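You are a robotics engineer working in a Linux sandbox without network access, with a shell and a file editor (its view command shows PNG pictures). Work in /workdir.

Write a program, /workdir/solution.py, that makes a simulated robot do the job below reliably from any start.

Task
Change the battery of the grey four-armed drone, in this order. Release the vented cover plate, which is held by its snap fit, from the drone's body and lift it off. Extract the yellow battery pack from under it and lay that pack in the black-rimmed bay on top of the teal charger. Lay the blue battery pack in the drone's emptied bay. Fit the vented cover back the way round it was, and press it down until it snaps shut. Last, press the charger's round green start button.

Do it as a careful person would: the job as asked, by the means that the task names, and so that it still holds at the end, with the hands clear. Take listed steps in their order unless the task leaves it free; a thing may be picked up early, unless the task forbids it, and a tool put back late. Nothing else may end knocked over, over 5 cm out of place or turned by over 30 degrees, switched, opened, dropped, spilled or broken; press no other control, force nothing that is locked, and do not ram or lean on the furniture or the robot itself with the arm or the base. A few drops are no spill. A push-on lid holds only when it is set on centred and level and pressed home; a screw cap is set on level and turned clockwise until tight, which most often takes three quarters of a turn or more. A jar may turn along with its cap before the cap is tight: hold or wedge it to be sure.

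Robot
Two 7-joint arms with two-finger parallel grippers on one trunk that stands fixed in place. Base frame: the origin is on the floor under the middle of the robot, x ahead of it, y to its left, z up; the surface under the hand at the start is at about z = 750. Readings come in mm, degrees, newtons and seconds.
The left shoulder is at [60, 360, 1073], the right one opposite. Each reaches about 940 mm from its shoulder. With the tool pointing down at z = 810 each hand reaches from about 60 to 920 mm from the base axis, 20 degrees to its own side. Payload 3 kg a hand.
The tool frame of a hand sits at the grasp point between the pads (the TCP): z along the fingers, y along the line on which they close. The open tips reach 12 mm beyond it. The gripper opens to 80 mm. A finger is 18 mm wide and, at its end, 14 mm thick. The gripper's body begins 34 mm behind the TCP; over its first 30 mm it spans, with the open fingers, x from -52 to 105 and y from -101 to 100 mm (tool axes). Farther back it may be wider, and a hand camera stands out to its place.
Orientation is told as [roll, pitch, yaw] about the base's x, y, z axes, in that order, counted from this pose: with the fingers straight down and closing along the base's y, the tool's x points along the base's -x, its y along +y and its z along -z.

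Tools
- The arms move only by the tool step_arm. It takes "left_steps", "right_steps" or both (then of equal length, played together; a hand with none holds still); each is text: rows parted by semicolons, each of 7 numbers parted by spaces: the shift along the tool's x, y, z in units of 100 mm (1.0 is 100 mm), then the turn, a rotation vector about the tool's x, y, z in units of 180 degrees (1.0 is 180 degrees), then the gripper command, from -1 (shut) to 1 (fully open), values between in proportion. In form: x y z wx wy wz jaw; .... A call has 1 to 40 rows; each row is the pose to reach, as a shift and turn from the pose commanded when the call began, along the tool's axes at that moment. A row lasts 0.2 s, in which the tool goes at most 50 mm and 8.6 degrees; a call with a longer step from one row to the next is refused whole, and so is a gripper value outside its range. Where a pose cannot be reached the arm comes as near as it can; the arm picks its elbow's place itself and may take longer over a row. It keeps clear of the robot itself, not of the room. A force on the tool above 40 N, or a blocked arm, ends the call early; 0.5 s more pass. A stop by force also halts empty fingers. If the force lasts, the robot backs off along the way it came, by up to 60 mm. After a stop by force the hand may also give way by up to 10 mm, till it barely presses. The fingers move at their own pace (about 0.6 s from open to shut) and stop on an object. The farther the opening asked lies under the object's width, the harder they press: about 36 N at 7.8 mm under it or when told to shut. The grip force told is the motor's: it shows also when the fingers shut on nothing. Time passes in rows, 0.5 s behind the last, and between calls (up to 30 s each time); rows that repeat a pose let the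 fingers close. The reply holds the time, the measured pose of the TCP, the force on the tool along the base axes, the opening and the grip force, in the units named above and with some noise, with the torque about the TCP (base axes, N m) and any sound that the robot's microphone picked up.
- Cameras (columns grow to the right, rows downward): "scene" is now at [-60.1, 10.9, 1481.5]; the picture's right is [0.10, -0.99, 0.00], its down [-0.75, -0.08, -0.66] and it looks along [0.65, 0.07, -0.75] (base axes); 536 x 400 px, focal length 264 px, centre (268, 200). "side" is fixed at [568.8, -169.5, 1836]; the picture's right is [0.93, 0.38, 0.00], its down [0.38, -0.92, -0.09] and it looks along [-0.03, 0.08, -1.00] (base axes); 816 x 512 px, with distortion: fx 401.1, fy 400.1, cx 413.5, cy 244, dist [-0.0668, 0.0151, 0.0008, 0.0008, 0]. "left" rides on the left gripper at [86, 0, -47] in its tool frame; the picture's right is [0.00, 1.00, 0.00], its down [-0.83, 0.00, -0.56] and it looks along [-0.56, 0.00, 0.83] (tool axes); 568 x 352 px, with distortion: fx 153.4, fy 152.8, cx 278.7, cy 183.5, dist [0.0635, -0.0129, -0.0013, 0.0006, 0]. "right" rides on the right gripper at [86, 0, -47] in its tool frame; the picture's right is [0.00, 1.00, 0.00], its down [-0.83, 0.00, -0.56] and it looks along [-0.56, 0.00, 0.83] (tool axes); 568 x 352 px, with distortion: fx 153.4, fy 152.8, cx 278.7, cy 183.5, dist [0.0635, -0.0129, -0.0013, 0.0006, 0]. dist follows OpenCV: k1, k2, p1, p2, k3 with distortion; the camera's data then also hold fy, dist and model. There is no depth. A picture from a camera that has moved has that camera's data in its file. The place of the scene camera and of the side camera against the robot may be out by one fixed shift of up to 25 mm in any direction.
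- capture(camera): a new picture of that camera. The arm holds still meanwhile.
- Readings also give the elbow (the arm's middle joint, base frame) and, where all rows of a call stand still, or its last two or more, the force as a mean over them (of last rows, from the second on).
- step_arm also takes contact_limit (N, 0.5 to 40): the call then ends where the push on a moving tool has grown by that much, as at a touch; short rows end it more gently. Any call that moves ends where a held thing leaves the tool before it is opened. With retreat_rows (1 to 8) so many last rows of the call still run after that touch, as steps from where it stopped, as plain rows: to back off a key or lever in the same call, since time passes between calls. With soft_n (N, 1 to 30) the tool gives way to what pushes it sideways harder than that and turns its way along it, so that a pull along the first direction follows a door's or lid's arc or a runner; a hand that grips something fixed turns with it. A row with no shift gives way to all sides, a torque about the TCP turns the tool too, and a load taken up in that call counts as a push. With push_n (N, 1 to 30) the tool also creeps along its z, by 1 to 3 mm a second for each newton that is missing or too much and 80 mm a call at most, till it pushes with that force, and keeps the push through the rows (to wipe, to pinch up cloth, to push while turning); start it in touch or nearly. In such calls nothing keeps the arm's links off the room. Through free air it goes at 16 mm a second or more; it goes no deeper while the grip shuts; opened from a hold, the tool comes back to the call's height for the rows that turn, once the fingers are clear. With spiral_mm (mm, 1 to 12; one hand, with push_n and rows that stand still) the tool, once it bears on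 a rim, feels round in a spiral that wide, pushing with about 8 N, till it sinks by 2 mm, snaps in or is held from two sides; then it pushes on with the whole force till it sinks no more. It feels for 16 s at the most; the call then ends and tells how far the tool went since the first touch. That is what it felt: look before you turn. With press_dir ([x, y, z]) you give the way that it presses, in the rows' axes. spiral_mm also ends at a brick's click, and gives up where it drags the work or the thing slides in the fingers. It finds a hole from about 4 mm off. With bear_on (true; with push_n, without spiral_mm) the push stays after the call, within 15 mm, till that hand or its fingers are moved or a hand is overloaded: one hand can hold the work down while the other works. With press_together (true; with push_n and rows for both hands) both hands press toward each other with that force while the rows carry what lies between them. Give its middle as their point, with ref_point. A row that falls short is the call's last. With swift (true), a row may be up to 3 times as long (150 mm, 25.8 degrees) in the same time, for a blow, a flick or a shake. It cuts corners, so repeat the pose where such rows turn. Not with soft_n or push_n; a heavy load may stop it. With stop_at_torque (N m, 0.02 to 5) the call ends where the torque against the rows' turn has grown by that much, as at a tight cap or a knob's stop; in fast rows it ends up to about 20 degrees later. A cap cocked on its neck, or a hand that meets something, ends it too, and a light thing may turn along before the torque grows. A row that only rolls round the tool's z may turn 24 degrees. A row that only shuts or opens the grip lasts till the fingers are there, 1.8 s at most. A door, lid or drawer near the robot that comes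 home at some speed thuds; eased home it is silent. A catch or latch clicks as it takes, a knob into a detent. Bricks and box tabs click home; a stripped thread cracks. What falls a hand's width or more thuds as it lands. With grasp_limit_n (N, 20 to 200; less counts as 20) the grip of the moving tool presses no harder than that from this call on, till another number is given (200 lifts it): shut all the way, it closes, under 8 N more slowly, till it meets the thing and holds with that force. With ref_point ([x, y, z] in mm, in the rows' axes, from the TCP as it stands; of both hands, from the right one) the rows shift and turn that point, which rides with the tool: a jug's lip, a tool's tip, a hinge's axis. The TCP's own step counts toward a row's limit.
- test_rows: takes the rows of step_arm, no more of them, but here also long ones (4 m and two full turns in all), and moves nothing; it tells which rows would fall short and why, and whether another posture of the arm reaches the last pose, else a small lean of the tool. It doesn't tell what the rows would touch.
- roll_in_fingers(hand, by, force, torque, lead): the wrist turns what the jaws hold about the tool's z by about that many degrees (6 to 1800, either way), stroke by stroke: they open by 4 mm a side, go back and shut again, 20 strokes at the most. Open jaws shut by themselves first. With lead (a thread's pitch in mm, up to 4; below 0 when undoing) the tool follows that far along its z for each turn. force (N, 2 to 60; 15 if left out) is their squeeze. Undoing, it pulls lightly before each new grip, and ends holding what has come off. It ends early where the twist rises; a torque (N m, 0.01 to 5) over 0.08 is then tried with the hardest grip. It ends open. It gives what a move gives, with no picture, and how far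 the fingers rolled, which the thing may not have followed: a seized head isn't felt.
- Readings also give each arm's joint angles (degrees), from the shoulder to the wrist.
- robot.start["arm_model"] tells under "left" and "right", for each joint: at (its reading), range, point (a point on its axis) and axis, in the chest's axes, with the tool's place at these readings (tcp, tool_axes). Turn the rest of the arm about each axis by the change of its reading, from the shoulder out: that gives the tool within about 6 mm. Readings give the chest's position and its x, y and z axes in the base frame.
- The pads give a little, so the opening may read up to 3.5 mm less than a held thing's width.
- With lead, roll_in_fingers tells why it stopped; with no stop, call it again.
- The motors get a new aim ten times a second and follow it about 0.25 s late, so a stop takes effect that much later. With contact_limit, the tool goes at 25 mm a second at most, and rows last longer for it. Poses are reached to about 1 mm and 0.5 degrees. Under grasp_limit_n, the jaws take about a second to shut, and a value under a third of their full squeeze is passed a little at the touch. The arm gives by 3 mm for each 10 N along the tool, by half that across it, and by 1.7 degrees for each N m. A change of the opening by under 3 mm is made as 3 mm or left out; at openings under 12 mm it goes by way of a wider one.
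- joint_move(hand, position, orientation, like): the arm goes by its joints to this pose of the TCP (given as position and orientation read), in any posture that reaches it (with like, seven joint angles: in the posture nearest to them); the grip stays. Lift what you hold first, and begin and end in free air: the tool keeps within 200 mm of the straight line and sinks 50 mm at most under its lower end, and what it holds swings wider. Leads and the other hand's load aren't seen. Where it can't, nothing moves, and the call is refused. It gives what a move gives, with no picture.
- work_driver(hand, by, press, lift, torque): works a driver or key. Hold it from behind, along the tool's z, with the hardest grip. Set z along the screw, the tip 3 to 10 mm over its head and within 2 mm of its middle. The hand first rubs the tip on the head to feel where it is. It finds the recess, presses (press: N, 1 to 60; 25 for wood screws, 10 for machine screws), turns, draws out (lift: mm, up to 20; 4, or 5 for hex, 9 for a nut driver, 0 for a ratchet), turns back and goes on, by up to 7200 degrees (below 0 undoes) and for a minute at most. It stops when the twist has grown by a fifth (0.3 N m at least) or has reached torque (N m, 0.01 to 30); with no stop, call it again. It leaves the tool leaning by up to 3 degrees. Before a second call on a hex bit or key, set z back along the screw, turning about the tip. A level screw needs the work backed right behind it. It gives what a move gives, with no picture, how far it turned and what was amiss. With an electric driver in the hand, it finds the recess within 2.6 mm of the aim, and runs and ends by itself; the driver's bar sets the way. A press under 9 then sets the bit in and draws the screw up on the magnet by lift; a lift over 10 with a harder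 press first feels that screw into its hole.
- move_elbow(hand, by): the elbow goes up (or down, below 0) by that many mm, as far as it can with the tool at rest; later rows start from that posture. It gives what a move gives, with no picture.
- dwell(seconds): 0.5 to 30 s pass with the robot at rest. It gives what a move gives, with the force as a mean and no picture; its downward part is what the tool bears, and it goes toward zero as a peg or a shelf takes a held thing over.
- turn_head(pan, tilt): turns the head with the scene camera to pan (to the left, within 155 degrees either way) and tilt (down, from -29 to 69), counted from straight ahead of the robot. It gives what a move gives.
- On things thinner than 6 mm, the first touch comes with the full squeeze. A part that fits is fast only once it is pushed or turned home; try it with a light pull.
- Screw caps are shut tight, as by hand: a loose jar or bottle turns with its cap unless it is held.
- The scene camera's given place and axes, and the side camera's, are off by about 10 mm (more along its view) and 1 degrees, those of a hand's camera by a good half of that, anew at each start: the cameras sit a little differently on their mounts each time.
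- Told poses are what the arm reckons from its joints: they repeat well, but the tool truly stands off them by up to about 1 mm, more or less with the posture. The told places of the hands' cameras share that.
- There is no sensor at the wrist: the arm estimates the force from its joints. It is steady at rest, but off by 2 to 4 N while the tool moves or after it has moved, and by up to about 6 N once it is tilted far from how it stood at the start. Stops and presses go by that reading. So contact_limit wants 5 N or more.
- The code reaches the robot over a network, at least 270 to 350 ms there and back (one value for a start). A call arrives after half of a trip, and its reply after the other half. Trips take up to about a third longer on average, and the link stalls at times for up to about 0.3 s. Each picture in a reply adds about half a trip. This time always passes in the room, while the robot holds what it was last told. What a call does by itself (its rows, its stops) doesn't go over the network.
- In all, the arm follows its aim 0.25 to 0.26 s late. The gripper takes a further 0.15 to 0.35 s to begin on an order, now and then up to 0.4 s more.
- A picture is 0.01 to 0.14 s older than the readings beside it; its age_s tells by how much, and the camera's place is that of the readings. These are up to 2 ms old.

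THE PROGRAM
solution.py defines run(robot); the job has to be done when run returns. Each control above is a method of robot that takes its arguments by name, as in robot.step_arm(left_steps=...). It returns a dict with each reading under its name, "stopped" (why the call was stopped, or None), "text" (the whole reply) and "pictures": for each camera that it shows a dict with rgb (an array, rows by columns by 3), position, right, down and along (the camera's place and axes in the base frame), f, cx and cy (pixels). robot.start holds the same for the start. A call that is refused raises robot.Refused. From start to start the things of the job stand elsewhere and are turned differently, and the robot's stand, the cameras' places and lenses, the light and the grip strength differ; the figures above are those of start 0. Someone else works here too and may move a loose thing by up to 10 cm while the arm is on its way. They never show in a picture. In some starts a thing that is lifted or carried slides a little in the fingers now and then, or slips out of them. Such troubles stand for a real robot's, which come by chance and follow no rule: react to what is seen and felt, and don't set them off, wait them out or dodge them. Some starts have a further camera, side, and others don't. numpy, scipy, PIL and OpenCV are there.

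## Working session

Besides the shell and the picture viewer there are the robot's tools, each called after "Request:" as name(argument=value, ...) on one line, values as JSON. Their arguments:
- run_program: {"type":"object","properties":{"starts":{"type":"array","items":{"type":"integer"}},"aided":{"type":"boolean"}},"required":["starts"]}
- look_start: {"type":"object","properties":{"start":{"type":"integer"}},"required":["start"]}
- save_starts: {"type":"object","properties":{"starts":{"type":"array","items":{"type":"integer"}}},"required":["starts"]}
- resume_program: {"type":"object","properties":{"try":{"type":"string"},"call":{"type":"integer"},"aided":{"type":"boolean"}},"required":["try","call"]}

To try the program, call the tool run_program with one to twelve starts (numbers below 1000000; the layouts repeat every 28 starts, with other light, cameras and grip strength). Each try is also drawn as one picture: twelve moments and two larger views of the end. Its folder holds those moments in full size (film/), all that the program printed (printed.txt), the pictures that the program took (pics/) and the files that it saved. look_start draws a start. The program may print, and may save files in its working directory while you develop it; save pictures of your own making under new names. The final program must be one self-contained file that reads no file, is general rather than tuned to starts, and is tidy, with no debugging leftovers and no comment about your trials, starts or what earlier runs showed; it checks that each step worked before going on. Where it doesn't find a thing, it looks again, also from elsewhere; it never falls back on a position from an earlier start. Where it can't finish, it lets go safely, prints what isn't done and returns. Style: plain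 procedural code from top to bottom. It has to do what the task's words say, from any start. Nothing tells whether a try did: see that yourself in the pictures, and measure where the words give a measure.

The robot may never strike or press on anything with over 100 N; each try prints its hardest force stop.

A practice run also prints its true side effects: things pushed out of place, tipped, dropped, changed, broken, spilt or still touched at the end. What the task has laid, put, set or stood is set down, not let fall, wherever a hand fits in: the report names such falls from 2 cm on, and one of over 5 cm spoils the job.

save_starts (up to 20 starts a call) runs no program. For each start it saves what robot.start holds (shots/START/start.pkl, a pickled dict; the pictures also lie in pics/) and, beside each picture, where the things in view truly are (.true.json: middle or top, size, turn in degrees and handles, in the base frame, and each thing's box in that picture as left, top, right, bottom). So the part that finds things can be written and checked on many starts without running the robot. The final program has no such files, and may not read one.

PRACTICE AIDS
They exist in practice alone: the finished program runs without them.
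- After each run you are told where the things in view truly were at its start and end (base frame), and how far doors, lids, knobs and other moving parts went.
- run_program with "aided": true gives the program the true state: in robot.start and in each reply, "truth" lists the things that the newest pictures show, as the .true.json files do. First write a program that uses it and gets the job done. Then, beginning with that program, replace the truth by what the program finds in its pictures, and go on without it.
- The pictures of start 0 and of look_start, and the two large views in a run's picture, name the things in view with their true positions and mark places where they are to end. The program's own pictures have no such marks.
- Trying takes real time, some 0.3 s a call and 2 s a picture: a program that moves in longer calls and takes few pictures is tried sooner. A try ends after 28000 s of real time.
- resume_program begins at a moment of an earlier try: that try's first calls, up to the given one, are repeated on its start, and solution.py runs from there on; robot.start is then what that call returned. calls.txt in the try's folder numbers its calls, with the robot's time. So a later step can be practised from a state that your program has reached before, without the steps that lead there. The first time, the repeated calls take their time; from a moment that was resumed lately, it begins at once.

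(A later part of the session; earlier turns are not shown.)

View /workdir/runs/030_start17/film.png

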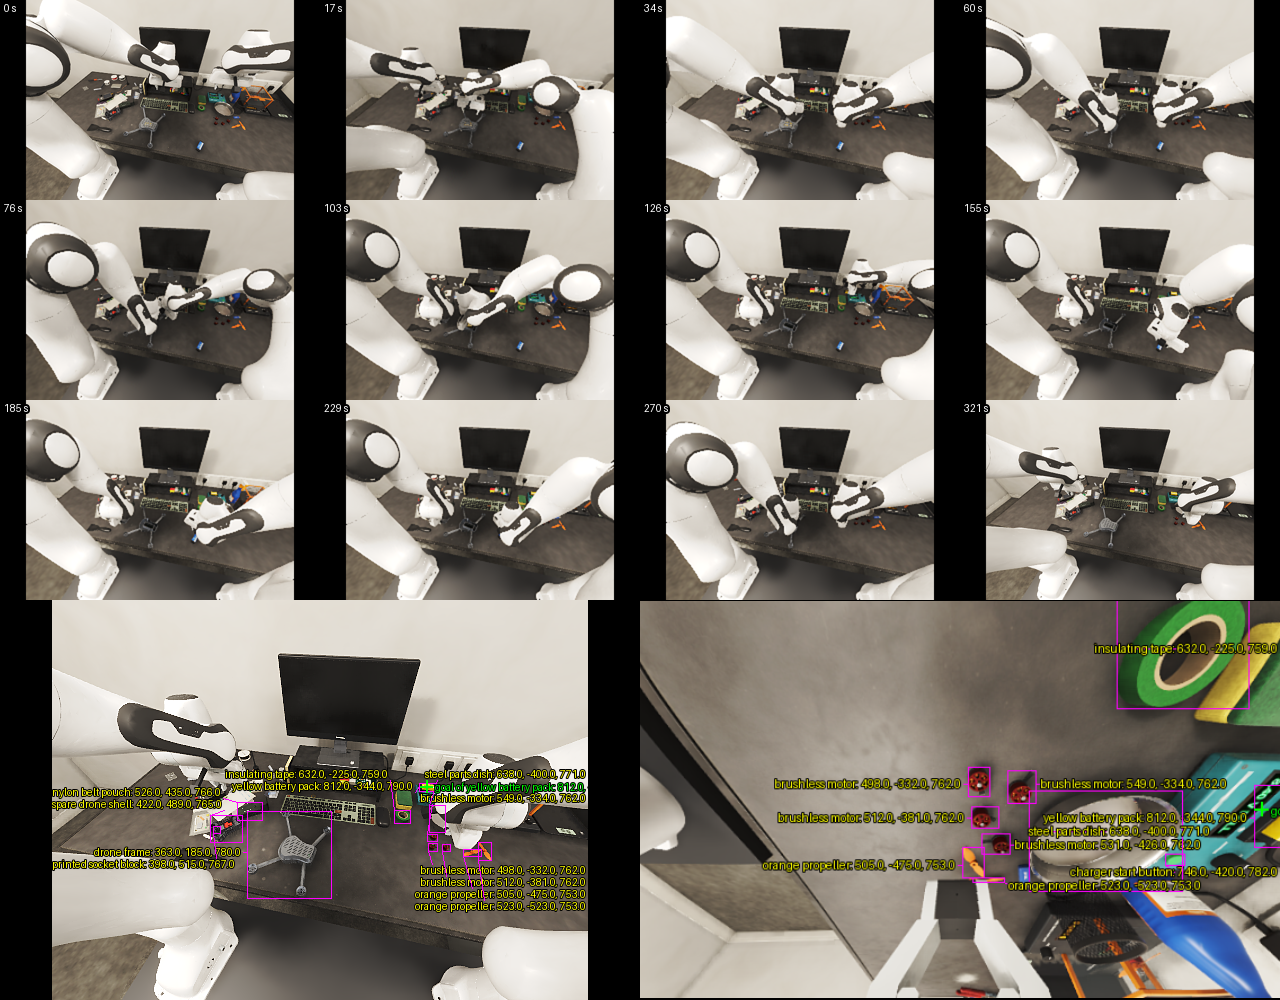

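Request:
run_program(starts=[28,29,30,31,32,33,34,35,36,37,38,39], aided=true)

```text
start 28: the program ran to its end; ended at 530 s after 190 calls; force stops 7, the hardest at 40 N; side effects: none; picture: runs/031_start28/film.png
truly, at the start (base frame, mm): drone frame middle [415.0, 187.0, 780.0], turned -90.0 degrees; yellow battery pack middle [415.0, 169.0, 790.0], turned -90.0 degrees; charger bay top [862.0, -344.0, 780.0], turned -90.0 degrees; blue battery pack middle [359.0, -134.0, 760.0], turned 113.0 degrees; charger start button middle [796.0, -420.0, 782.0], slid to -0.0 (shut 0.0, open 2.0); brushless motor middle [548.0, -332.0, 762.0], turned -70.0 degrees; brushless motor middle [562.0, -381.0, 762.0], turned -25.0 degrees; brushless motor middle [599.0, -334.0, 762.0], turned 60.0 degrees; brushless motor middle [581.0, -426.0, 762.0], turned -170.0 degrees; space key middle [615.0, 167.0, 755.0], slid to -0.0 (shut 0.0, open 1.0); letter n key middle [633.0, 159.0, 756.0], slid to -0.0 (shut 0.0, open 1.0); letter b key middle [632.0, 177.0, 756.0], slid to -0.0 (shut 0.0, open 1.0); letter m key middle [634.0, 140.0, 756.0], slid to -0.0 (shut 0.0, open 1.0); letter h key middle [651.0, 169.0, 757.0], slid to -0.0 (shut 0.0, open 1.0); letter j key middle [651.0, 150.0, 757.0], slid to -0.0 (shut 0.0, open 1.0); letter v key middle [632.0, 196.0, 756.0], slid to -0.0 (shut 0.0, open 1.0)
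truly, at the end (base frame, mm): drone frame middle [414.0, 187.0, 780.0], turned -90.0 degrees; yellow battery pack middle [862.0, -345.0, 790.0], turned -90.0 degrees; charger bay top [862.0, -344.0, 780.0], turned -90.0 degrees; blue battery pack middle [413.0, 172.0, 763.0], turned -102.0 degrees; drone battery bay top [414.0, 170.0, 753.0], turned -102.0 degrees; charger start button middle [796.0, -420.0, 782.0], slid to -0.0 (shut 0.0, open 2.0); vented cover middle [387.0, 369.0, 758.0], turned -42.0 degrees; spare drone shell middle [472.0, 489.0, 765.0], turned -90.0 degrees; red printed clip middle [480.0, 485.0, 763.0], turned -90.0 degrees; grey printed clip middle [464.0, 503.0, 762.0], turned -90.0 degrees; printed socket block middle [448.0, 515.0, 767.0], turned -90.0 degrees; nylon belt pouch middle [576.0, 435.0, 766.0], turned -56.0 degrees; keypad point key middle [624.0, -81.0, 755.0], slid to -0.0 (shut 0.0, open 1.0); keypad enter key middle [634.0, -99.0, 756.0], slid to -0.0 (shut 0.0, open 1.0); plastic spatula middle [328.0, 522.0, 761.0], turned 91.0 degrees; wireless mouse middle [664.0, -143.0, 765.0], turned -87.0 degrees
truly, parts that move: charger start button slides from 0 (shut) to 2 (open) mm: -0 at the start, -0 to -0 on the way, -0 at the end; space key slides from 0 (shut) to 1 (open) mm: -0 at the start, -0 to -0 on the way, -0 at the end; letter n key slides from 0 (shut) to 1 (open) mm: -0 at the start, -0 to -0 on the way, -0 at the end; letter b key slides from 0 (shut) to 1 (open) mm: -0 at the start, -0 to -0 on the way, -0 at the end; letter m key slides from 0 (shut) to 1 (open) mm: -0 at the start, -0 to -0 on the way, -0 at the end; letter h key slides from 0 (shut) to 1 (open) mm: -0 at the start, -0 to -0 on the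 way, -0 at the end; letter j key slides from 0 (shut) to 1 (open) mm: -0 at the start, -0 to -0 on the way, -0 at the end; letter v key slides from 0 (shut) to 1 (open) mm: -0 at the start, -0 to -0 on the way, -0 at the end
Trying to snap the cover back on: the cover slipped out of the fingers.
Trying to snap the cover back on: the left arm was stopped: stopped in row 4 (left hand): the force on the tool passed its limit at 40 N (the readings are from after the stop); the commanded pose is now the measured one.
Trying to snap the cover back on: the left arm was stopped: stopped in row 4 (left hand): the force on the tool passed its limit at 40 N (the readings are from after the stop); the commanded pose is now the measured one.
Trying to snap the cover back on: the left arm was stopped: stopped in row 4 (left hand): the force on the tool passed its limit at 40 N (the readings are from after the stop); the commanded pose is now the measured one.
Trying to snap the cover back on: the left arm was stopped: stopped in row 4 (left hand): the force on the tool passed its limit at 40 N (the readings are from after the stop); the commanded pose is now the measured one.
Trying to snap the cover back on: the left arm was stopped: stopped in row 4 (left hand): the force on the tool passed its limit at 40 N (the readings are from after the stop); the commanded pose is now the measured one.
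Trying to snap the cover back on: the left arm was stopped: stopped in row 4 (left hand): the force on the tool passed its limit at 40 N (the readings are from after the stop); the commanded pose is now the measured one.
Trying to snap the cover back on: the left arm was stopped: stopped in row 4 (left hand): the force on the tool passed its limit at 40 N (the readings are from after the stop); the commanded pose is now the measured one.
Not done: snap the cover back on; press the start button; draw the hand back.

start 29: the program ran to its end; ended at 259 s after 164 calls; force stops 0; side effects: none; picture: runs/031_start29/film.png
truly, at the start (base frame, mm): drone frame middle [415.0, 187.0, 780.0], turned -90.0 degrees; yellow battery pack middle [415.0, 169.0, 790.0], turned -90.0 degrees; charger bay top [862.0, -344.0, 780.0], turned -90.0 degrees; blue battery pack middle [413.0, -232.0, 760.0], turned -125.0 degrees; drone battery bay top [415.0, 169.0, 753.0], turned -102.0 degrees; charger start button middle [796.0, -420.0, 782.0], slid to -0.0 (shut 0.0, open 2.0); brushless motor middle [562.0, -381.0, 762.0], turned -25.0 degrees; brushless motor middle [548.0, -332.0, 762.0], turned -70.0 degrees; brushless motor middle [599.0, -334.0, 762.0], turned 60.0 degrees; brushless motor middle [581.0, -426.0, 762.0], turned -170.0 degrees; orange propeller middle [555.0, -475.0, 753.0], turned -62.0 degrees; vented cover middle [419.0, 170.0, 796.0], turned -90.0 degrees; steel parts dish middle [688.0, -400.0, 771.0], turned -90.0 degrees; orange propeller middle [573.0, -523.0, 753.0], turned 13.0 degrees; usb stick middle [643.0, -505.0, 754.0], turned -75.0 degrees; alcohol spray trigger middle [804.0, -515.0, 930.0], turned to -0.0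 degrees (shut 0.0, open 20.0)
truly, at the end (base frame, mm): drone frame middle [415.0, 186.0, 780.0], turned -89.0 degrees; yellow battery pack middle [863.0, -344.0, 790.0], turned -90.0 degrees; charger bay top [862.0, -344.0, 780.0], turned -90.0 degrees; blue battery pack middle [415.0, 169.0, 763.0], turned -102.0 degrees; charger start button middle [796.0, -420.0, 782.0], slid to -0.0 (shut 0.0, open 2.0); brushless motor middle [548.0, -332.0, 762.0], turned -70.0 degrees; brushless motor middle [562.0, -381.0, 762.0], turned -25.0 degrees; brushless motor middle [599.0, -334.0, 762.0], turned 60.0 degrees; brushless motor middle [581.0, -426.0, 762.0], turned -170.0 degrees; orange propeller middle [555.0, -475.0, 753.0], turned -62.0 degrees; steel parts dish middle [688.0, -400.0, 771.0], turned -90.0 degrees; insulating tape middle [682.0, -225.0, 759.0], turned -90.0 degrees; printed socket block middle [448.0, 515.0, 767.0], turned -90.0 degrees; spare drone shell middle [472.0, 489.0, 765.0], turned -90.0 degrees; red printed clip middle [480.0, 485.0, 763.0], turned -90.0 degrees; grey printed clip middle [464.0, 503.0, 762.0], turned -90.0 degrees
truly, parts that move: charger start button slides from 0 (shut) to 2 (open) mm: -0 at the start, -0 to 1.7 on the way, -0 at the end; alcohol spray trigger turns from 0 (shut) to 20 (open) degrees: -0 at the start, -0 to -0 on the way, -0 at the end; left alt key slides from 0 (shut) to 1 (open) mm: -0 at the start, -0 to -0 on the way, -0 at the end; space key slides from 0 (shut) to 1 (open) mm: -0 at the start, -0 to -0 on the way, -0 at the end; function key slides from 0 (shut) to 1 (open) mm: -0 at the start, -0 to -0 on the way, -0 at the end; letter v key slides from 0 (shut) to 1 (open) mm: -0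 at the start, -0 to -0 on the way, -0 at the end; letter c key slides from 0 (shut) to 1 (open) mm: -0 at the start, -0 to -0 on the way, -0 at the end; letter b key slides from 0 (shut) to 1 (open) mm: -0 at the start, -0 to -0 on the way, -0 at the end
The battery is changed and the charger started.

start 30: the program ran to its end; ended at 237 s after 161 calls; force stops 0; side effects: none; picture: runs/031_start30/film.png
truly, at the start (base frame, mm): drone frame middle [365.0, 137.0, 780.0], turned -90.0 degrees; yellow battery pack middle [365.0, 119.0, 790.0], turned -90.0 degrees; charger bay top [812.0, -394.0, 780.0], turned -90.0 degrees; blue battery pack middle [435.0, -47.0, 760.0], turned -41.0 degrees; drone battery bay top [365.0, 119.0, 753.0], turned -102.0 degrees; charger start button middle [746.0, -470.0, 782.0], slid to -0.0 (shut 0.0, open 2.0); vented cover middle [369.0, 120.0, 796.0], turned -90.0 degrees; right alt key middle [567.0, 48.0, 755.0], slid to -0.0 (shut 0.0, open 1.0); space key middle [565.0, 117.0, 755.0], slid to -0.0 (shut 0.0, open 1.0); letter m key middle [584.0, 90.0, 756.0], slid to -0.0 (shut 0.0, open 1.0); comma key middle [584.0, 72.0, 756.0], slid to -0.0 (shut 0.0, open 1.0); menu key middle [568.0, 23.0, 755.0], slid to -0.0 (shut 0.0, open 1.0); letter n key middle [583.0, 109.0, 756.0], slid to -0.0 (shut 0.0, open 1.0); dot key middle [585.0, 54.0, 756.0], slid to -0.0 (shut 0.0, open 1.0); letter b key middle [582.0, 127.0, 756.0], slid to -0.0 (shut 0.0, open 1.0); slash key middle [586.0, 35.0, 756.0], slid to -0.0 (shut 0.0, open 1.0)
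truly, at the end (base frame, mm): drone frame middle [365.0, 137.0, 780.0], turned -90.0 degrees; yellow battery pack middle [811.0, -394.0, 790.0], turned -90.0 degrees; charger bay top [812.0, -394.0, 780.0], turned -90.0 degrees; blue battery pack middle [365.0, 120.0, 763.0], turned -102.0 degrees; drone battery bay top [365.0, 119.0, 753.0], turned -102.0 degrees; charger start button middle [746.0, -470.0, 782.0], slid to -0.0 (shut 0.0, open 2.0); brushless motor middle [498.0, -382.0, 762.0], turned -70.0 degrees; brushless motor middle [512.0, -431.0, 762.0], turned -25.0 degrees; brushless motor middle [549.0, -384.0, 762.0], turned 60.0 degrees; brushless motor middle [531.0, -476.0, 762.0], turned -170.0 degrees; orange propeller middle [505.0, -525.0, 753.0], turned -62.0 degrees; steel parts dish middle [638.0, -450.0, 771.0], turned -90.0 degrees; insulating tape middle [632.0, -275.0, 759.0], turned -90.0 degrees; printed socket block middle [398.0, 465.0, 767.0], turned -90.0 degrees; red printed clip middle [430.0, 435.0, 763.0], turned -90.0 degrees; spare drone shell middle [422.0, 439.0, 765.0], turned -90.0 degrees
truly, parts that move: charger start button slides from 0 (shut) to 2 (open) mm: -0 at the start, -0 to 1.4 on the way, -0 at the end; right alt key slides from 0 (shut) to 1 (open) mm: -0 at the start, -0 to -0 on the way, -0 at the end; space key slides from 0 (shut) to 1 (open) mm: -0 at the start, -0 to -0 on the way, -0 at the end; letter m key slides from 0 (shut) to 1 (open) mm: -0 at the start, -0 to -0 on the way, -0 at the end; comma key slides from 0 (shut) to 1 (open) mm: -0 at the start, -0 to -0 on the way, -0 at the end; menu key slides from 0 (shut) to 1 (open) mm: -0 at the start, -0 to -0 on the way, -0 at the end; letter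 n key slides from 0 (shut) to 1 (open) mm: -0 at the start, -0 to -0 on the way, -0 at the end; dot key slides from 0 (shut) to 1 (open) mm: -0 at the start, -0 to -0 on the way, -0 at the end
The battery is changed and the charger started.

start 31: the program ran to its end; ended at 292 s after 192 calls; force stops 0; side effects: none; picture: runs/031_start31/film.png
truly, at the start (base frame, mm): drone frame middle [365.0, 187.0, 780.0], turned -90.0 degrees; yellow battery pack middle [365.0, 169.0, 790.0], turned -90.0 degrees; charger bay top [812.0, -344.0, 780.0], turned -90.0 degrees; blue battery pack middle [232.0, -300.0, 760.0], turned 2.0 degrees; drone battery bay top [365.0, 169.0, 753.0], turned -102.0 degrees; charger start button middle [746.0, -420.0, 782.0], slid to -0.0 (shut 0.0, open 2.0); vented cover middle [369.0, 171.0, 796.0], turned -90.0 degrees; brushless motor middle [549.0, -334.0, 762.0], turned 60.0 degrees; brushless motor middle [498.0, -332.0, 762.0], turned -70.0 degrees; alcohol spray trigger middle [754.0, -515.0, 930.0], turned to -0.0 degrees (shut 0.0, open 20.0); brushless motor middle [512.0, -381.0, 762.0], turned -25.0 degrees; brushless motor middle [531.0, -426.0, 762.0], turned -170.0 degrees; steel parts dish middle [638.0, -400.0, 771.0], turned -90.0 degrees; insulating tape middle [632.0, -225.0, 759.0], turned -90.0 degrees; orange propeller middle [505.0, -475.0, 753.0], turned -62.0 degrees; right control key middle [569.0, 48.0, 755.0], slid to -0.0 (shut 0.0, open 1.0)
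truly, at the end (base frame, mm): drone frame middle [363.0, 186.0, 780.0], turned -90.0 degrees; yellow battery pack middle [812.0, -344.0, 790.0], turned -90.0 degrees; charger bay top [812.0, -344.0, 780.0], turned -90.0 degrees; blue battery pack middle [363.0, 170.0, 763.0], turned -102.0 degrees; drone battery bay top [363.0, 168.0, 753.0], turned -102.0 degrees; charger start button middle [746.0, -420.0, 782.0], slid to -0.0 (shut 0.0, open 2.0); brushless motor middle [498.0, -332.0, 762.0], turned -70.0 degrees; brushless motor middle [512.0, -381.0, 762.0], turned -25.0 degrees; brushless motor middle [549.0, -334.0, 762.0], turned 60.0 degrees; brushless motor middle [531.0, -426.0, 762.0], turned -170.0 degrees; orange propeller middle [505.0, -475.0, 753.0], turned -62.0 degrees; steel parts dish middle [638.0, -400.0, 771.0], turned -90.0 degrees; insulating tape middle [632.0, -225.0, 759.0], turned -90.0 degrees; spare drone shell middle [421.0, 490.0, 765.0], turned -90.0 degrees; printed socket block middle [398.0, 515.0, 767.0], turned -90.0 degrees; orange propeller middle [523.0, -523.0, 753.0], turned 13.0 degrees
truly, parts that move: charger start button slides from 0 (shut) to 2 (open) mm: -0 at the start, -0 to 1.4 on the way, -0 at the end; alcohol spray trigger turns from 0 (shut) to 20 (open) degrees: -0 at the start, -0 to -0 on the way, -0 at the end; right control key slides from 0 (shut) to 1 (open) mm: -0 at the start, -0 to -0 on the way, -0 at the end; pouch flap turns from 93 (shut) to 0 (open) degrees: -0 at the start, -0 to -0 on the way, -0 at the end; space key slides from 0 (shut) to 1 (open) mm: -0 at the start, -0 to -0 on the way, -0 at the end; right alt key slides from 0 (shut) to 1 (open) mm: -0 at the start, -0 to -0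 on the way, -0 at the end; left alt key slides from 0 (shut) to 1 (open) mm: -0 at the start, -0 to -0 on the way, -0 at the end; letter n key slides from 0 (shut) to 1 (open) mm: -0 at the start, -0 to -0 on the way, -0 at the end
Trying to lay the blue pack in the drone: the blue pack isn't where it was a moment ago.
The battery is changed and the charger started.

start 32: the program ran to its end; ended at 285 s after 185 calls; force stops 0; side effects: none; picture: runs/031_start32/film.png
truly, at the start (base frame, mm): drone frame middle [415.0, 137.0, 780.0], turned -90.0 degrees; yellow battery pack middle [415.0, 119.0, 790.0], turned -90.0 degrees; charger bay top [862.0, -394.0, 780.0], turned -90.0 degrees; blue battery pack middle [286.0, -154.0, 760.0], turned 27.0 degrees; drone battery bay top [415.0, 119.0, 753.0], turned -102.0 degrees; charger start button middle [796.0, -470.0, 782.0], slid to -0.0 (shut 0.0, open 2.0); brushless motor middle [548.0, -382.0, 762.0], turned -70.0 degrees; brushless motor middle [599.0, -384.0, 762.0], turned 60.0 degrees; vented cover middle [419.0, 120.0, 796.0], turned -90.0 degrees; brushless motor middle [562.0, -431.0, 762.0], turned -25.0 degrees; insulating tape middle [682.0, -275.0, 759.0], turned -90.0 degrees; brushless motor middle [581.0, -476.0, 762.0], turned -170.0 degrees; wireless mouse middle [664.0, -193.0, 765.0], turned -87.0 degrees; mouse menu button middle [690.0, -203.0, 767.0], slid to -0.0 (shut 0.0, open 1.0); steel parts dish middle [688.0, -450.0, 771.0], turned -90.0 degrees; mouse main button middle [689.0, -179.0, 768.0], slid to -0.0 (shut 0.0, open 1.0)
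truly, at the end (base frame, mm): drone frame middle [414.0, 137.0, 780.0], turned -90.0 degrees; yellow battery pack middle [862.0, -394.0, 790.0], turned -90.0 degrees; charger bay top [862.0, -394.0, 780.0], turned -90.0 degrees; blue battery pack middle [415.0, 120.0, 763.0], turned -102.0 degrees; charger start button middle [796.0, -470.0, 782.0], slid to -0.0 (shut 0.0, open 2.0); brushless motor middle [548.0, -382.0, 762.0], turned -70.0 degrees; brushless motor middle [562.0, -431.0, 762.0], turned -25.0 degrees; brushless motor middle [599.0, -384.0, 762.0], turned 60.0 degrees; brushless motor middle [581.0, -476.0, 762.0], turned -170.0 degrees; orange propeller middle [555.0, -525.0, 753.0], turned -62.0 degrees; steel parts dish middle [688.0, -450.0, 771.0], turned -90.0 degrees; insulating tape middle [682.0, -275.0, 759.0], turned -90.0 degrees; spare drone shell middle [472.0, 439.0, 765.0], turned -90.0 degrees; small screwdriver middle [416.0, 476.0, 754.0], turned -103.0 degrees; orange propeller middle [573.0, -573.0, 753.0], turned 13.0 degrees; plastic spatula middle [328.0, 472.0, 761.0], turned 91.0 degrees
truly, parts that move: charger start button slides from 0 (shut) to 2 (open) mm: -0 at the start, -0 to 1.5 on the way, -0 at the end; mouse menu button slides from 0 (shut) to 1 (open) mm: -0 at the start, -0 to -0 on the way, -0 at the end; mouse main button slides from 0 (shut) to 1 (open) mm: -0 at the start, -0 to -0 on the way, -0 at the end; space key slides from 0 (shut) to 1 (open) mm: -0 at the start, -0 to -0 on the way, -0 at the end; right alt key slides from 0 (shut) to 1 (open) mm: -0 at the start, -0 to -0 on the way, -0 at the end; left alt key slides from 0 (shut) to 1 (open) mm: -0 at the start, -0 to -0 on the way, -0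 at the end; letter n key slides from 0 (shut) to 1 (open) mm: -0 at the start, -0 to -0 on the way, -0 at the end; letter b key slides from 0 (shut) to 1 (open) mm: -0 at the start, -0 to -0 on the way, -0 at the end
The battery is changed and the charger started.

start 33: the program ran to its end; ended at 297 s after 185 calls; force stops 1, the hardest at 40 N; side effects: none; picture: runs/031_start33/film.png
truly, at the start (base frame, mm): drone frame middle [365.0, 187.0, 780.0], turned -90.0 degrees; yellow battery pack middle [365.0, 169.0, 790.0], turned -90.0 degrees; charger bay top [812.0, -344.0, 780.0], turned -90.0 degrees; blue battery pack middle [437.0, -207.0, 760.0], turned 23.0 degrees; drone battery bay top [365.0, 169.0, 753.0], turned -102.0 degrees; charger start button middle [746.0, -420.0, 782.0], slid to -0.0 (shut 0.0, open 2.0); vented cover middle [369.0, 171.0, 796.0], turned -90.0 degrees; space key middle [565.0, 167.0, 755.0], slid to -0.0 (shut 0.0, open 1.0); letter n key middle [583.0, 159.0, 756.0], slid to -0.0 (shut 0.0, open 1.0); letter m key middle [584.0, 141.0, 756.0], slid to -0.0 (shut 0.0, open 1.0); letter b key middle [582.0, 177.0, 756.0], slid to -0.0 (shut 0.0, open 1.0); comma key middle [584.0, 122.0, 756.0], slid to -0.0 (shut 0.0, open 1.0); right alt key middle [567.0, 98.0, 755.0], slid to -0.0 (shut 0.0, open 1.0); letter v key middle [582.0, 196.0, 756.0], slid to -0.0 (shut 0.0, open 1.0); letter j key middle [601.0, 150.0, 757.0], slid to -0.0 (shut 0.0, open 1.0); letter h key middle [601.0, 169.0, 757.0], slid to -0.0 (shut 0.0, open 1.0)
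truly, at the end (base frame, mm): drone frame middle [365.0, 186.0, 780.0], turned -89.0 degrees; yellow battery pack middle [812.0, -344.0, 790.0], turned -90.0 degrees; charger bay top [812.0, -344.0, 780.0], turned -90.0 degrees; blue battery pack middle [364.0, 171.0, 763.0], turned -102.0 degrees; drone battery bay top [365.0, 169.0, 753.0], turned -102.0 degrees; charger start button middle [746.0, -420.0, 782.0], slid to -0.0 (shut 0.0, open 2.0); brushless motor middle [498.0, -332.0, 762.0], turned -70.0 degrees; brushless motor middle [512.0, -381.0, 762.0], turned -25.0 degrees; brushless motor middle [549.0, -334.0, 762.0], turned 60.0 degrees; brushless motor middle [531.0, -426.0, 762.0], turned -170.0 degrees; orange propeller middle [505.0, -475.0, 753.0], turned -62.0 degrees; steel parts dish middle [638.0, -400.0, 771.0], turned -90.0 degrees; insulating tape middle [632.0, -225.0, 759.0], turned -90.0 degrees; red printed clip middle [430.0, 485.0, 763.0], turned -90.0 degrees; spare drone shell middle [421.0, 490.0, 765.0], turned -90.0 degrees; grey printed clip middle [414.0, 503.0, 762.0], turned -90.0 degrees
truly, parts that move: charger start button slides from 0 (shut) to 2 (open) mm: -0 at the start, -0 to 1.4 on the way, -0 at the end; space key slides from 0 (shut) to 1 (open) mm: -0 at the start, -0 to -0 on the way, -0 at the end; letter n key slides from 0 (shut) to 1 (open) mm: -0 at the start, -0 to -0 on the way, -0 at the end; letter m key slides from 0 (shut) to 1 (open) mm: -0 at the start, -0 to -0 on the way, -0 at the end; letter b key slides from 0 (shut) to 1 (open) mm: -0 at the start, -0 to -0 on the way, -0 at the end; comma key slides from 0 (shut) to 1 (open) mm: -0 at the start, -0 to -0 on the way, -0 at the end; right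 alt key slides from 0 (shut) to 1 (open) mm: -0 at the start, -0 to -0 on the way, -0 at the end; letter v key slides from 0 (shut) to 1 (open) mm: -0 at the start, -0 to -0 on the way, -0 at the end
Trying to snap the cover back on: the cover slipped out of the fingers.
Trying to snap the cover back on: the left arm was stopped: stopped in row 2 (left hand): the force on the tool passed its limit at 40 N (the readings are from after the stop); the commanded pose is now the measured one.
The battery is changed and the charger started.

start 34: the program ran to its end; ended at 301 s after 189 calls; force stops 0; side effects: none; picture: runs/031_start34/film.png
truly, at the start (base frame, mm): drone frame middle [365.0, 187.0, 780.0], turned -90.0 degrees; yellow battery pack middle [365.0, 169.0, 790.0], turned -90.0 degrees; charger bay top [812.0, -344.0, 780.0], turned -90.0 degrees; blue battery pack middle [235.0, -135.0, 760.0], turned -147.0 degrees; drone battery bay top [365.0, 169.0, 753.0], turned -102.0 degrees; charger start button middle [746.0, -420.0, 782.0], slid to -0.0 (shut 0.0, open 2.0); desktop computer middle [823.0, 87.0, 1091.0], turned -88.0 degrees; computer power button middle [785.0, 21.0, 897.0], slid to -0.0 (shut 0.0, open 2.0); earbud case lid middle [755.0, 60.0, 815.0], turned to -0.0 degrees (shut 0.0, open 110.0); earbud case middle [755.0, 38.0, 815.0], turned -88.0 degrees; monitor riser middle [803.0, 87.0, 819.0], turned -88.0 degrees; f eight key middle [659.0, 128.0, 760.0], slid to -0.0 (shut 0.0, open 1.0); f nine key middle [660.0, 102.0, 760.0], slid to -0.0 (shut 0.0, open 1.0); f seven key middle [659.0, 146.0, 760.0], slid to -0.0 (shut 0.0, open 1.0); f ten key middle [661.0, 83.0, 760.0], slid to -0.0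 (shut 0.0, open 1.0); zero key middle [639.0, 110.0, 759.0], slid to -0.0 (shut 0.0, open 1.0)
truly, at the end (base frame, mm): drone frame middle [365.0, 186.0, 780.0], turned -89.0 degrees; yellow battery pack middle [812.0, -343.0, 790.0], turned -90.0 degrees; charger bay top [812.0, -344.0, 780.0], turned -90.0 degrees; blue battery pack middle [365.0, 169.0, 763.0], turned -101.0 degrees; drone battery bay top [365.0, 168.0, 753.0], turned -101.0 degrees; charger start button middle [746.0, -420.0, 782.0], slid to -0.0 (shut 0.0, open 2.0); brushless motor middle [498.0, -332.0, 762.0], turned -70.0 degrees; brushless motor middle [512.0, -381.0, 762.0], turned -25.0 degrees; brushless motor middle [549.0, -334.0, 762.0], turned 60.0 degrees; brushless motor middle [531.0, -426.0, 762.0], turned -170.0 degrees; orange propeller middle [505.0, -475.0, 753.0], turned -62.0 degrees; steel parts dish middle [638.0, -400.0, 771.0], turned -90.0 degrees; insulating tape middle [632.0, -225.0, 759.0], turned -90.0 degrees; red printed clip middle [430.0, 485.0, 763.0], turned -90.0 degrees; spare drone shell middle [422.0, 489.0, 765.0], turned -90.0 degrees; orange propeller middle [523.0, -523.0, 753.0], turned 13.0 degrees
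truly, parts that move: charger start button slides from 0 (shut) to 2 (open) mm: -0 at the start, -0 to 1.4 on the way, -0 at the end; computer power button slides from 0 (shut) to 2 (open) mm: -0 at the start, -0 to -0 on the way, -0 at the end; earbud case lid turns from 0 (shut) to 110 (open) degrees: -0 at the start, -0 to -0 on the way, -0 at the end; f eight key slides from 0 (shut) to 1 (open) mm: -0 at the start, -0 to -0 on the way, -0 at the end; f nine key slides from 0 (shut) to 1 (open) mm: -0 at the start, -0 to -0 on the way, -0 at the end; f seven key slides from 0 (shut) to 1 (open) mm: -0 at the start, -0 to -0 on the way, -0 at the end; f ten key slides from 0 (shut) to 1 (open) mm: -0 at the start, -0 to -0 on the way, -0 at the end; zero key slides from 0 (shut) to 1 (open) mm: -0 at the start, -0 to -0 on the way, -0 at the end
Trying to lay the blue pack in the drone: the blue pack isn't where it was a moment ago.
The battery is changed and the charger started.

start 35: the program ran to its end; ended at 245 s after 157 calls; force stops 0; side effects: none; picture: runs/031_start35/film.png
truly, at the start (base frame, mm): drone frame middle [365.0, 187.0, 780.0], turned -90.0 degrees; yellow battery pack middle [365.0, 169.0, 790.0], turned -90.0 degrees; charger bay top [812.0, -344.0, 780.0], turned -90.0 degrees; blue battery pack middle [251.0, -72.0, 760.0], turned 21.0 degrees; drone battery bay top [365.0, 169.0, 753.0], turned -102.0 degrees; charger start button middle [746.0, -420.0, 782.0], slid to -0.0 (shut 0.0, open 2.0); vented cover middle [369.0, 170.0, 796.0], turned -90.0 degrees; space key middle [565.0, 167.0, 755.0], slid to -0.0 (shut 0.0, open 1.0); letter n key middle [583.0, 159.0, 756.0], slid to -0.0 (shut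 0.0, open 1.0); letter b key middle [582.0, 177.0, 756.0], slid to -0.0 (shut 0.0, open 1.0); letter m key middle [584.0, 140.0, 756.0], slid to -0.0 (shut 0.0, open 1.0); letter v key middle [582.0, 196.0, 756.0], slid to -0.0 (shut 0.0, open 1.0); comma key middle [584.0, 122.0, 756.0], slid to -0.0 (shut 0.0, open 1.0); right alt key middle [567.0, 98.0, 755.0], slid to -0.0 (shut 0.0, open 1.0); letter c key middle [581.0, 214.0, 756.0], slid to -0.0 (shut 0.0, open 1.0); letter h key middle [601.0, 169.0, 757.0], slid to -0.0 (shut 0.0, open 1.0)
truly, at the end (base frame, mm): drone frame middle [364.0, 186.0, 780.0], turned -90.0 degrees; yellow battery pack middle [811.0, -344.0, 790.0], turned -91.0 degrees; charger bay top [812.0, -344.0, 780.0], turned -90.0 degrees; blue battery pack middle [363.0, 168.0, 763.0], turned -102.0 degrees; drone battery bay top [364.0, 169.0, 753.0], turned -102.0 degrees; charger start button middle [746.0, -420.0, 782.0], slid to -0.0 (shut 0.0, open 2.0); brushless motor middle [498.0, -332.0, 762.0], turned -70.0 degrees; brushless motor middle [512.0, -381.0, 762.0], turned -25.0 degrees; brushless motor middle [549.0, -334.0, 762.0], turned 60.0 degrees; brushless motor middle [531.0, -426.0, 762.0], turned -170.0 degrees; orange propeller middle [505.0, -475.0, 753.0], turned -62.0 degrees; steel parts dish middle [638.0, -400.0, 771.0], turned -90.0 degrees; insulating tape middle [632.0, -225.0, 759.0], turned -90.0 degrees; red printed clip middle [430.0, 485.0, 763.0], turned -90.0 degrees; spare drone shell middle [422.0, 489.0, 765.0], turned -90.0 degrees; grey printed clip middle [414.0, 503.0, 762.0], turned -90.0 degrees
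truly, parts that move: charger start button slides from 0 (shut) to 2 (open) mm: -0 at the start, -0 to 1.3 on the way, -0 at the end; space key slides from 0 (shut) to 1 (open) mm: -0 at the start, -0 to -0 on the way, -0 at the end; letter n key slides from 0 (shut) to 1 (open) mm: -0 at the start, -0 to -0 on the way, -0 at the end; letter b key slides from 0 (shut) to 1 (open) mm: -0 at the start, -0 to -0 on the way, -0 at the end; letter m key slides from 0 (shut) to 1 (open) mm: -0 at the start, -0 to -0 on the way, -0 at the end; letter v key slides from 0 (shut) to 1 (open) mm: -0 at the start, -0 to -0 on the way, -0 at the end; comma key slides from 0 (shut) to 1 (open) mm: -0 at the start, -0 to -0 on the way, -0 at the end; right alt key slides from 0 (shut) to 1 (open) mm: -0 at the start, -0 to -0 on the way, -0 at the end
The battery is changed and the charger started.

start 36: the program ran to its end; ended at 237 s after 152 calls; force stops 0; side effects: none; picture: runs/031_start36/film.png
truly, at the start (base frame, mm): drone frame middle [415.0, 237.0, 780.0], turned -90.0 degrees; yellow battery pack middle [415.0, 219.0, 790.0], turned -90.0 degrees; charger bay top [862.0, -294.0, 780.0], turned -90.0 degrees; blue battery pack middle [465.0, -42.0, 760.0], turned -176.0 degrees; charger start button middle [796.0, -370.0, 782.0], slid to -0.0 (shut 0.0, open 2.0); left alt key middle [612.0, 287.0, 755.0], slid to -0.0 (shut 0.0, open 1.0); function key middle [611.0, 312.0, 755.0], slid to -0.0 (shut 0.0, open 1.0); letter z key middle [629.0, 301.0, 756.0], slid to -0.0 (shut 0.0, open 1.0); letter x key middle [630.0, 283.0, 756.0], slid to -0.0 (shut 0.0, open 1.0); pipe key middle [629.0, 320.0, 756.0], slid to -0.0 (shut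 0.0, open 1.0); letter c key middle [631.0, 264.0, 756.0], slid to -0.0 (shut 0.0, open 1.0); letter s key middle [648.0, 293.0, 757.0], slid to -0.0 (shut 0.0, open 1.0); left control key middle [610.0, 337.0, 755.0], slid to -0.0 (shut 0.0, open 1.0); letter a key middle [647.0, 311.0, 757.0], slid to -0.0 (shut 0.0, open 1.0); letter d key middle [648.0, 274.0, 757.0], slid to -0.0 (shut 0.0, open 1.0); letter v key middle [632.0, 246.0, 756.0], slid to -0.0 (shut 0.0, open 1.0)
truly, at the end (base frame, mm): drone frame middle [414.0, 236.0, 780.0], turned -90.0 degrees; yellow battery pack middle [861.0, -294.0, 790.0], turned -90.0 degrees; charger bay top [862.0, -294.0, 780.0], turned -90.0 degrees; blue battery pack middle [413.0, 219.0, 763.0], turned -102.0 degrees; charger start button middle [796.0, -370.0, 782.0], slid to -0.0 (shut 0.0, open 2.0); brushless motor middle [548.0, -282.0, 762.0], turned -70.0 degrees; brushless motor middle [562.0, -331.0, 762.0], turned -25.0 degrees; brushless motor middle [599.0, -284.0, 762.0], turned 60.0 degrees; brushless motor middle [581.0, -376.0, 762.0], turned -170.0 degrees; orange propeller middle [555.0, -425.0, 753.0], turned -62.0 degrees; steel parts dish middle [688.0, -350.0, 771.0], turned -90.0 degrees; insulating tape middle [682.0, -175.0, 759.0], turned -90.0 degrees; orange propeller middle [573.0, -473.0, 753.0], turned 13.0 degrees; usb stick middle [643.0, -455.0, 754.0], turned -75.0 degrees; wireless mouse middle [664.0, -93.0, 765.0], turned -87.0 degrees; spare drone shell middle [471.0, 540.0, 765.0], turned -90.0 degrees
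truly, parts that move: charger start button slides from 0 (shut) to 2 (open) mm: -0 at the start, -0 to 1.5 on the way, -0 at the end; left alt key slides from 0 (shut) to 1 (open) mm: -0 at the start, -0 to -0 on the way, -0 at the end; function key slides from 0 (shut) to 1 (open) mm: -0 at the start, -0 to -0 on the way, -0 at the end; letter z key slides from 0 (shut) to 1 (open) mm: -0 at the start, -0 to -0 on the way, -0 at the end; letter x key slides from 0 (shut) to 1 (open) mm: -0 at the start, -0 to -0 on the way, -0 at the end; pipe key slides from 0 (shut) to 1 (open) mm: -0 at the start, -0 to -0 on the way, -0 at the end; letter c key slides from 0 (shut) to 1 (open) mm: -0 at the start, -0 to -0 on the way, -0 at the end; letter s key slides from 0 (shut) to 1 (open) mm: -0 at the start, -0 to -0 on the way, -0 at the end
The battery is changed and the charger started.

start 37: the program ran to its end; ended at 267 s after 171 calls; force stops 0; side effects: none; picture: runs/031_start37/film.png
truly, at the start (base frame, mm): drone frame middle [365.0, 187.0, 780.0], turned -90.0 degrees; yellow battery pack middle [365.0, 169.0, 790.0], turned -90.0 degrees; charger bay top [812.0, -344.0, 780.0], turned -90.0 degrees; blue battery pack middle [466.0, -80.0, 760.0], turned 8.0 degrees; drone battery bay top [365.0, 169.0, 753.0], turned -102.0 degrees; charger start button middle [746.0, -420.0, 782.0], slid to -0.0 (shut 0.0, open 2.0); desktop computer middle [823.0, 87.0, 1091.0], turned -88.0 degrees; comma key middle [584.0, 122.0, 756.0], slid to -0.0 (shut 0.0, open 1.0); letter m key middle [584.0, 140.0, 756.0], slid to -0.0 (shut 0.0, open 1.0); right alt key middle [567.0, 98.0, 755.0], slid to -0.0 (shut 0.0, open 1.0); dot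 key middle [585.0, 104.0, 756.0], slid to -0.0 (shut 0.0, open 1.0); letter n key middle [583.0, 159.0, 756.0], slid to -0.0 (shut 0.0, open 1.0); space key middle [565.0, 167.0, 755.0], slid to -0.0 (shut 0.0, open 1.0); letter k key middle [602.0, 132.0, 757.0], slid to -0.0 (shut 0.0, open 1.0); letter l key middle [603.0, 113.0, 757.0], slid to -0.0 (shut 0.0, open 1.0); letter j key middle [601.0, 150.0, 757.0], slid to -0.0 (shut 0.0, open 1.0)
truly, at the end (base frame, mm): drone frame middle [363.0, 187.0, 780.0], turned -90.0 degrees; yellow battery pack middle [812.0, -344.0, 790.0], turned -90.0 degrees; charger bay top [812.0, -344.0, 780.0], turned -90.0 degrees; blue battery pack middle [363.0, 169.0, 763.0], turned -103.0 degrees; charger start button middle [746.0, -420.0, 782.0], slid to -0.0 (shut 0.0, open 2.0); brushless motor middle [498.0, -332.0, 762.0], turned -70.0 degrees; brushless motor middle [512.0, -381.0, 762.0], turned -25.0 degrees; brushless motor middle [549.0, -334.0, 762.0], turned 60.0 degrees; brushless motor middle [531.0, -426.0, 762.0], turned -170.0 degrees; orange propeller middle [505.0, -475.0, 753.0], turned -62.0 degrees; steel parts dish middle [638.0, -400.0, 771.0], turned -90.0 degrees; insulating tape middle [632.0, -225.0, 759.0], turned -90.0 degrees; red printed clip middle [430.0, 485.0, 763.0], turned -90.0 degrees; spare drone shell middle [422.0, 489.0, 765.0], turned -90.0 degrees; printed socket block middle [398.0, 515.0, 767.0], turned -90.0 degrees; orange propeller middle [523.0, -523.0, 753.0], turned 13.0 degrees
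truly, parts that move: charger start button slides from 0 (shut) to 2 (open) mm: -0 at the start, -0 to 1.6 on the way, -0 at the end; comma key slides from 0 (shut) to 1 (open) mm: -0 at the start, -0 to -0 on the way, -0 at the end; letter m key slides from 0 (shut) to 1 (open) mm: -0 at the start, -0 to -0 on the way, -0 at the end; right alt key slides from 0 (shut) to 1 (open) mm: -0 at the start, -0 to -0 on the way, -0 at the end; dot key slides from 0 (shut) to 1 (open) mm: -0 at the start, -0 to -0 on the way, -0 at the end; letter n key slides from 0 (shut) to 1 (open) mm: -0 at the start, -0 to -0 on the way, -0 at the end; space key slides from 0 (shut) to 1 (open) mm: -0 at the start, -0 to -0 on the way, -0 at the end; letter k key slides from 0 (shut) to 1 (open) mm: -0 at the start, -0 to -0 on the way, -0 at the end
Trying to lay the blue pack in the drone: the blue pack slipped out of the fingers.
The battery is changed and the charger started.

start 38: the program ran to its end; ended at 241 s after 156 calls; force stops 0; side effects: none; picture: runs/031_start38/film.png
truly, at the start (base frame, mm): drone frame middle [365.0, 187.0, 780.0], turned -90.0 degrees; yellow battery pack middle [365.0, 169.0, 790.0], turned -90.0 degrees; charger bay top [812.0, -344.0, 780.0], turned -90.0 degrees; blue battery pack middle [473.0, -262.0, 760.0], turned 144.0 degrees; drone battery bay top [365.0, 169.0, 753.0], turned -102.0 degrees; charger start button middle [746.0, -420.0, 782.0], slid to -0.0 (shut 0.0, open 2.0); brushless motor middle [549.0, -334.0, 762.0], turned 60.0 degrees; brushless motor middle [498.0, -332.0, 762.0], turned -70.0 degrees; brushless motor middle [512.0, -381.0, 762.0], turned -25.0 degrees; alcohol spray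 trigger middle [754.0, -515.0, 930.0], turned to -0.0 degrees (shut 0.0, open 20.0); brushless motor middle [531.0, -426.0, 762.0], turned -170.0 degrees; steel parts dish middle [638.0, -400.0, 771.0], turned -90.0 degrees; desktop computer middle [823.0, 87.0, 1091.0], turned -88.0 degrees; insulating tape middle [632.0, -225.0, 759.0], turned -90.0 degrees; orange propeller middle [505.0, -475.0, 753.0], turned -62.0 degrees; computer power button middle [785.0, 21.0, 897.0], slid to -0.0 (shut 0.0, open 2.0)
truly, at the end (base frame, mm): drone frame middle [365.0, 187.0, 780.0], turned -90.0 degrees; yellow battery pack middle [811.0, -344.0, 790.0], turned -90.0 degrees; charger bay top [812.0, -344.0, 780.0], turned -90.0 degrees; blue battery pack middle [364.0, 169.0, 763.0], turned -102.0 degrees; charger start button middle [746.0, -420.0, 782.0], slid to -0.0 (shut 0.0, open 2.0); brushless motor middle [498.0, -332.0, 762.0], turned -70.0 degrees; brushless motor middle [512.0, -381.0, 762.0], turned -25.0 degrees; brushless motor middle [549.0, -334.0, 762.0], turned 60.0 degrees; brushless motor middle [531.0, -426.0, 762.0], turned -170.0 degrees; orange propeller middle [505.0, -475.0, 753.0], turned -62.0 degrees; steel parts dish middle [638.0, -400.0, 771.0], turned -90.0 degrees; insulating tape middle [632.0, -225.0, 759.0], turned -90.0 degrees; red printed clip middle [430.0, 485.0, 763.0], turned -90.0 degrees; spare drone shell middle [422.0, 489.0, 765.0], turned -90.0 degrees; grey printed clip middle [414.0, 503.0, 762.0], turned -90.0 degrees; printed socket block middle [398.0, 515.0, 767.0], turned -90.0 degrees
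truly, parts that move: charger start button slides from 0 (shut) to 2 (open) mm: -0 at the start, -0 to 1.4 on the way, -0 at the end; alcohol spray trigger turns from 0 (shut) to 20 (open) degrees: -0 at the start, -0 to -0 on the way, -0 at the end; computer power button slides from 0 (shut) to 2 (open) mm: -0 at the start, -0 to -0 on the way, -0 at the end; pouch flap turns from 93 (shut) to 0 (open) degrees: -0 at the start, -0 to -0 on the way, -0 at the end; space key slides from 0 (shut) to 1 (open) mm: -0 at the start, -0 to -0 on the way, -0 at the end; left alt key slides from 0 (shut) to 1 (open) mm: -0 at the start, -0 to -0 on the way, -0 at the end; function key slides from 0 (shut) to 1 (open) mm: -0 at the start, -0 to -0 on the way, -0 at the end; letter v key slides from 0 (shut) to 1 (open) mm: -0 at the start, -0 to -0 on the way, -0 at the end
The battery is changed and the charger started.

start 39: the program ran to its end; ended at 332 s after 221 calls; force stops 0; side effects: none; picture: runs/031_start39/film.png
truly, at the start (base frame, mm): drone frame middle [365.0, 187.0, 780.0], turned -90.0 degrees; yellow battery pack middle [365.0, 169.0, 790.0], turned -90.0 degrees; charger bay top [812.0, -344.0, 780.0], turned -90.0 degrees; blue battery pack middle [344.0, -240.0, 760.0], turned -40.0 degrees; charger start button middle [746.0, -420.0, 782.0], slid to -0.0 (shut 0.0, open 2.0); desktop computer middle [823.0, 87.0, 1091.0], turned -88.0 degrees; computer power button middle [785.0, 21.0, 897.0], slid to -0.0 (shut 0.0, open 2.0); brushless motor middle [498.0, -332.0, 762.0], turned -70.0 degrees; brushless motor middle [549.0, -334.0, 762.0], turned 60.0 degrees; brushless motor middle [512.0, -381.0, 762.0],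 turned -25.0 degrees; letter k key middle [602.0, 132.0, 757.0], slid to -0.0 (shut 0.0, open 1.0); letter j key middle [601.0, 150.0, 757.0], slid to -0.0 (shut 0.0, open 1.0); letter i key middle [620.0, 137.0, 758.0], slid to -0.0 (shut 0.0, open 1.0); letter u key middle [619.0, 156.0, 758.0], slid to -0.0 (shut 0.0, open 1.0); letter m key middle [584.0, 140.0, 756.0], slid to -0.0 (shut 0.0, open 1.0); letter o key middle [620.0, 119.0, 758.0], slid to -0.0 (shut 0.0, open 1.0)
truly, at the end (base frame, mm): drone frame middle [365.0, 186.0, 780.0], turned -90.0 degrees; yellow battery pack middle [812.0, -345.0, 790.0], turned -90.0 degrees; charger bay top [812.0, -344.0, 780.0], turned -90.0 degrees; blue battery pack middle [364.0, 168.0, 763.0], turned -102.0 degrees; drone battery bay top [365.0, 169.0, 753.0], turned -102.0 degrees; charger start button middle [746.0, -420.0, 782.0], slid to -0.0 (shut 0.0, open 2.0); brushless motor middle [498.0, -332.0, 762.0], turned -70.0 degrees; brushless motor middle [512.0, -381.0, 762.0], turned -25.0 degrees; brushless motor middle [549.0, -334.0, 762.0], turned 60.0 degrees; brushless motor middle [531.0, -426.0, 762.0], turned -170.0 degrees; orange propeller middle [505.0, -475.0, 753.0], turned -62.0 degrees; steel parts dish middle [638.0, -400.0, 771.0], turned -90.0 degrees; insulating tape middle [632.0, -225.0, 759.0], turned -90.0 degrees; red printed clip middle [430.0, 485.0, 763.0], turned -90.0 degrees; spare drone shell middle [422.0, 489.0, 765.0], turned -90.0 degrees; grey printed clip middle [414.0, 503.0, 762.0], turned -90.0 degrees
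truly, parts that move: charger start button slides from 0 (shut) to 2 (open) mm: -0 at the start, -0 to 1.5 on the way, -0 at the end; computer power button slides from 0 (shut) to 2 (open) mm: -0 at the start, -0 to -0 on the way, -0 at the end; letter k key slides from 0 (shut) to 1 (open) mm: -0 at the start, -0 to -0 on the way, -0 at the end; letter j key slides from 0 (shut) to 1 (open) mm: -0 at the start, -0 to -0 on the way, -0 at the end; letter i key slides from 0 (shut) to 1 (open) mm: -0 at the start, -0 to -0 on the way, -0 at the end; letter u key slides from 0 (shut) to 1 (open) mm: -0 at the start, -0 to -0 on the way, -0 at the end; letter m key slides from 0 (shut) to 1 (open) mm: -0 at the start, -0 to -0 on the way, -0 at the end; letter o key slides from 0 (shut) to 1 (open) mm: -0 at the start, -0 to -0 on the way, -0 at the end
Trying to lay the yellow pack in the charger: the yellow pack slipped out of the fingers.
Trying to lay the yellow pack in the charger: the yellow pack slipped out of the fingers.
Trying to lay the blue pack in the drone: the blue pack isn't where it was a moment ago.
The battery is changed and the charger started.
```

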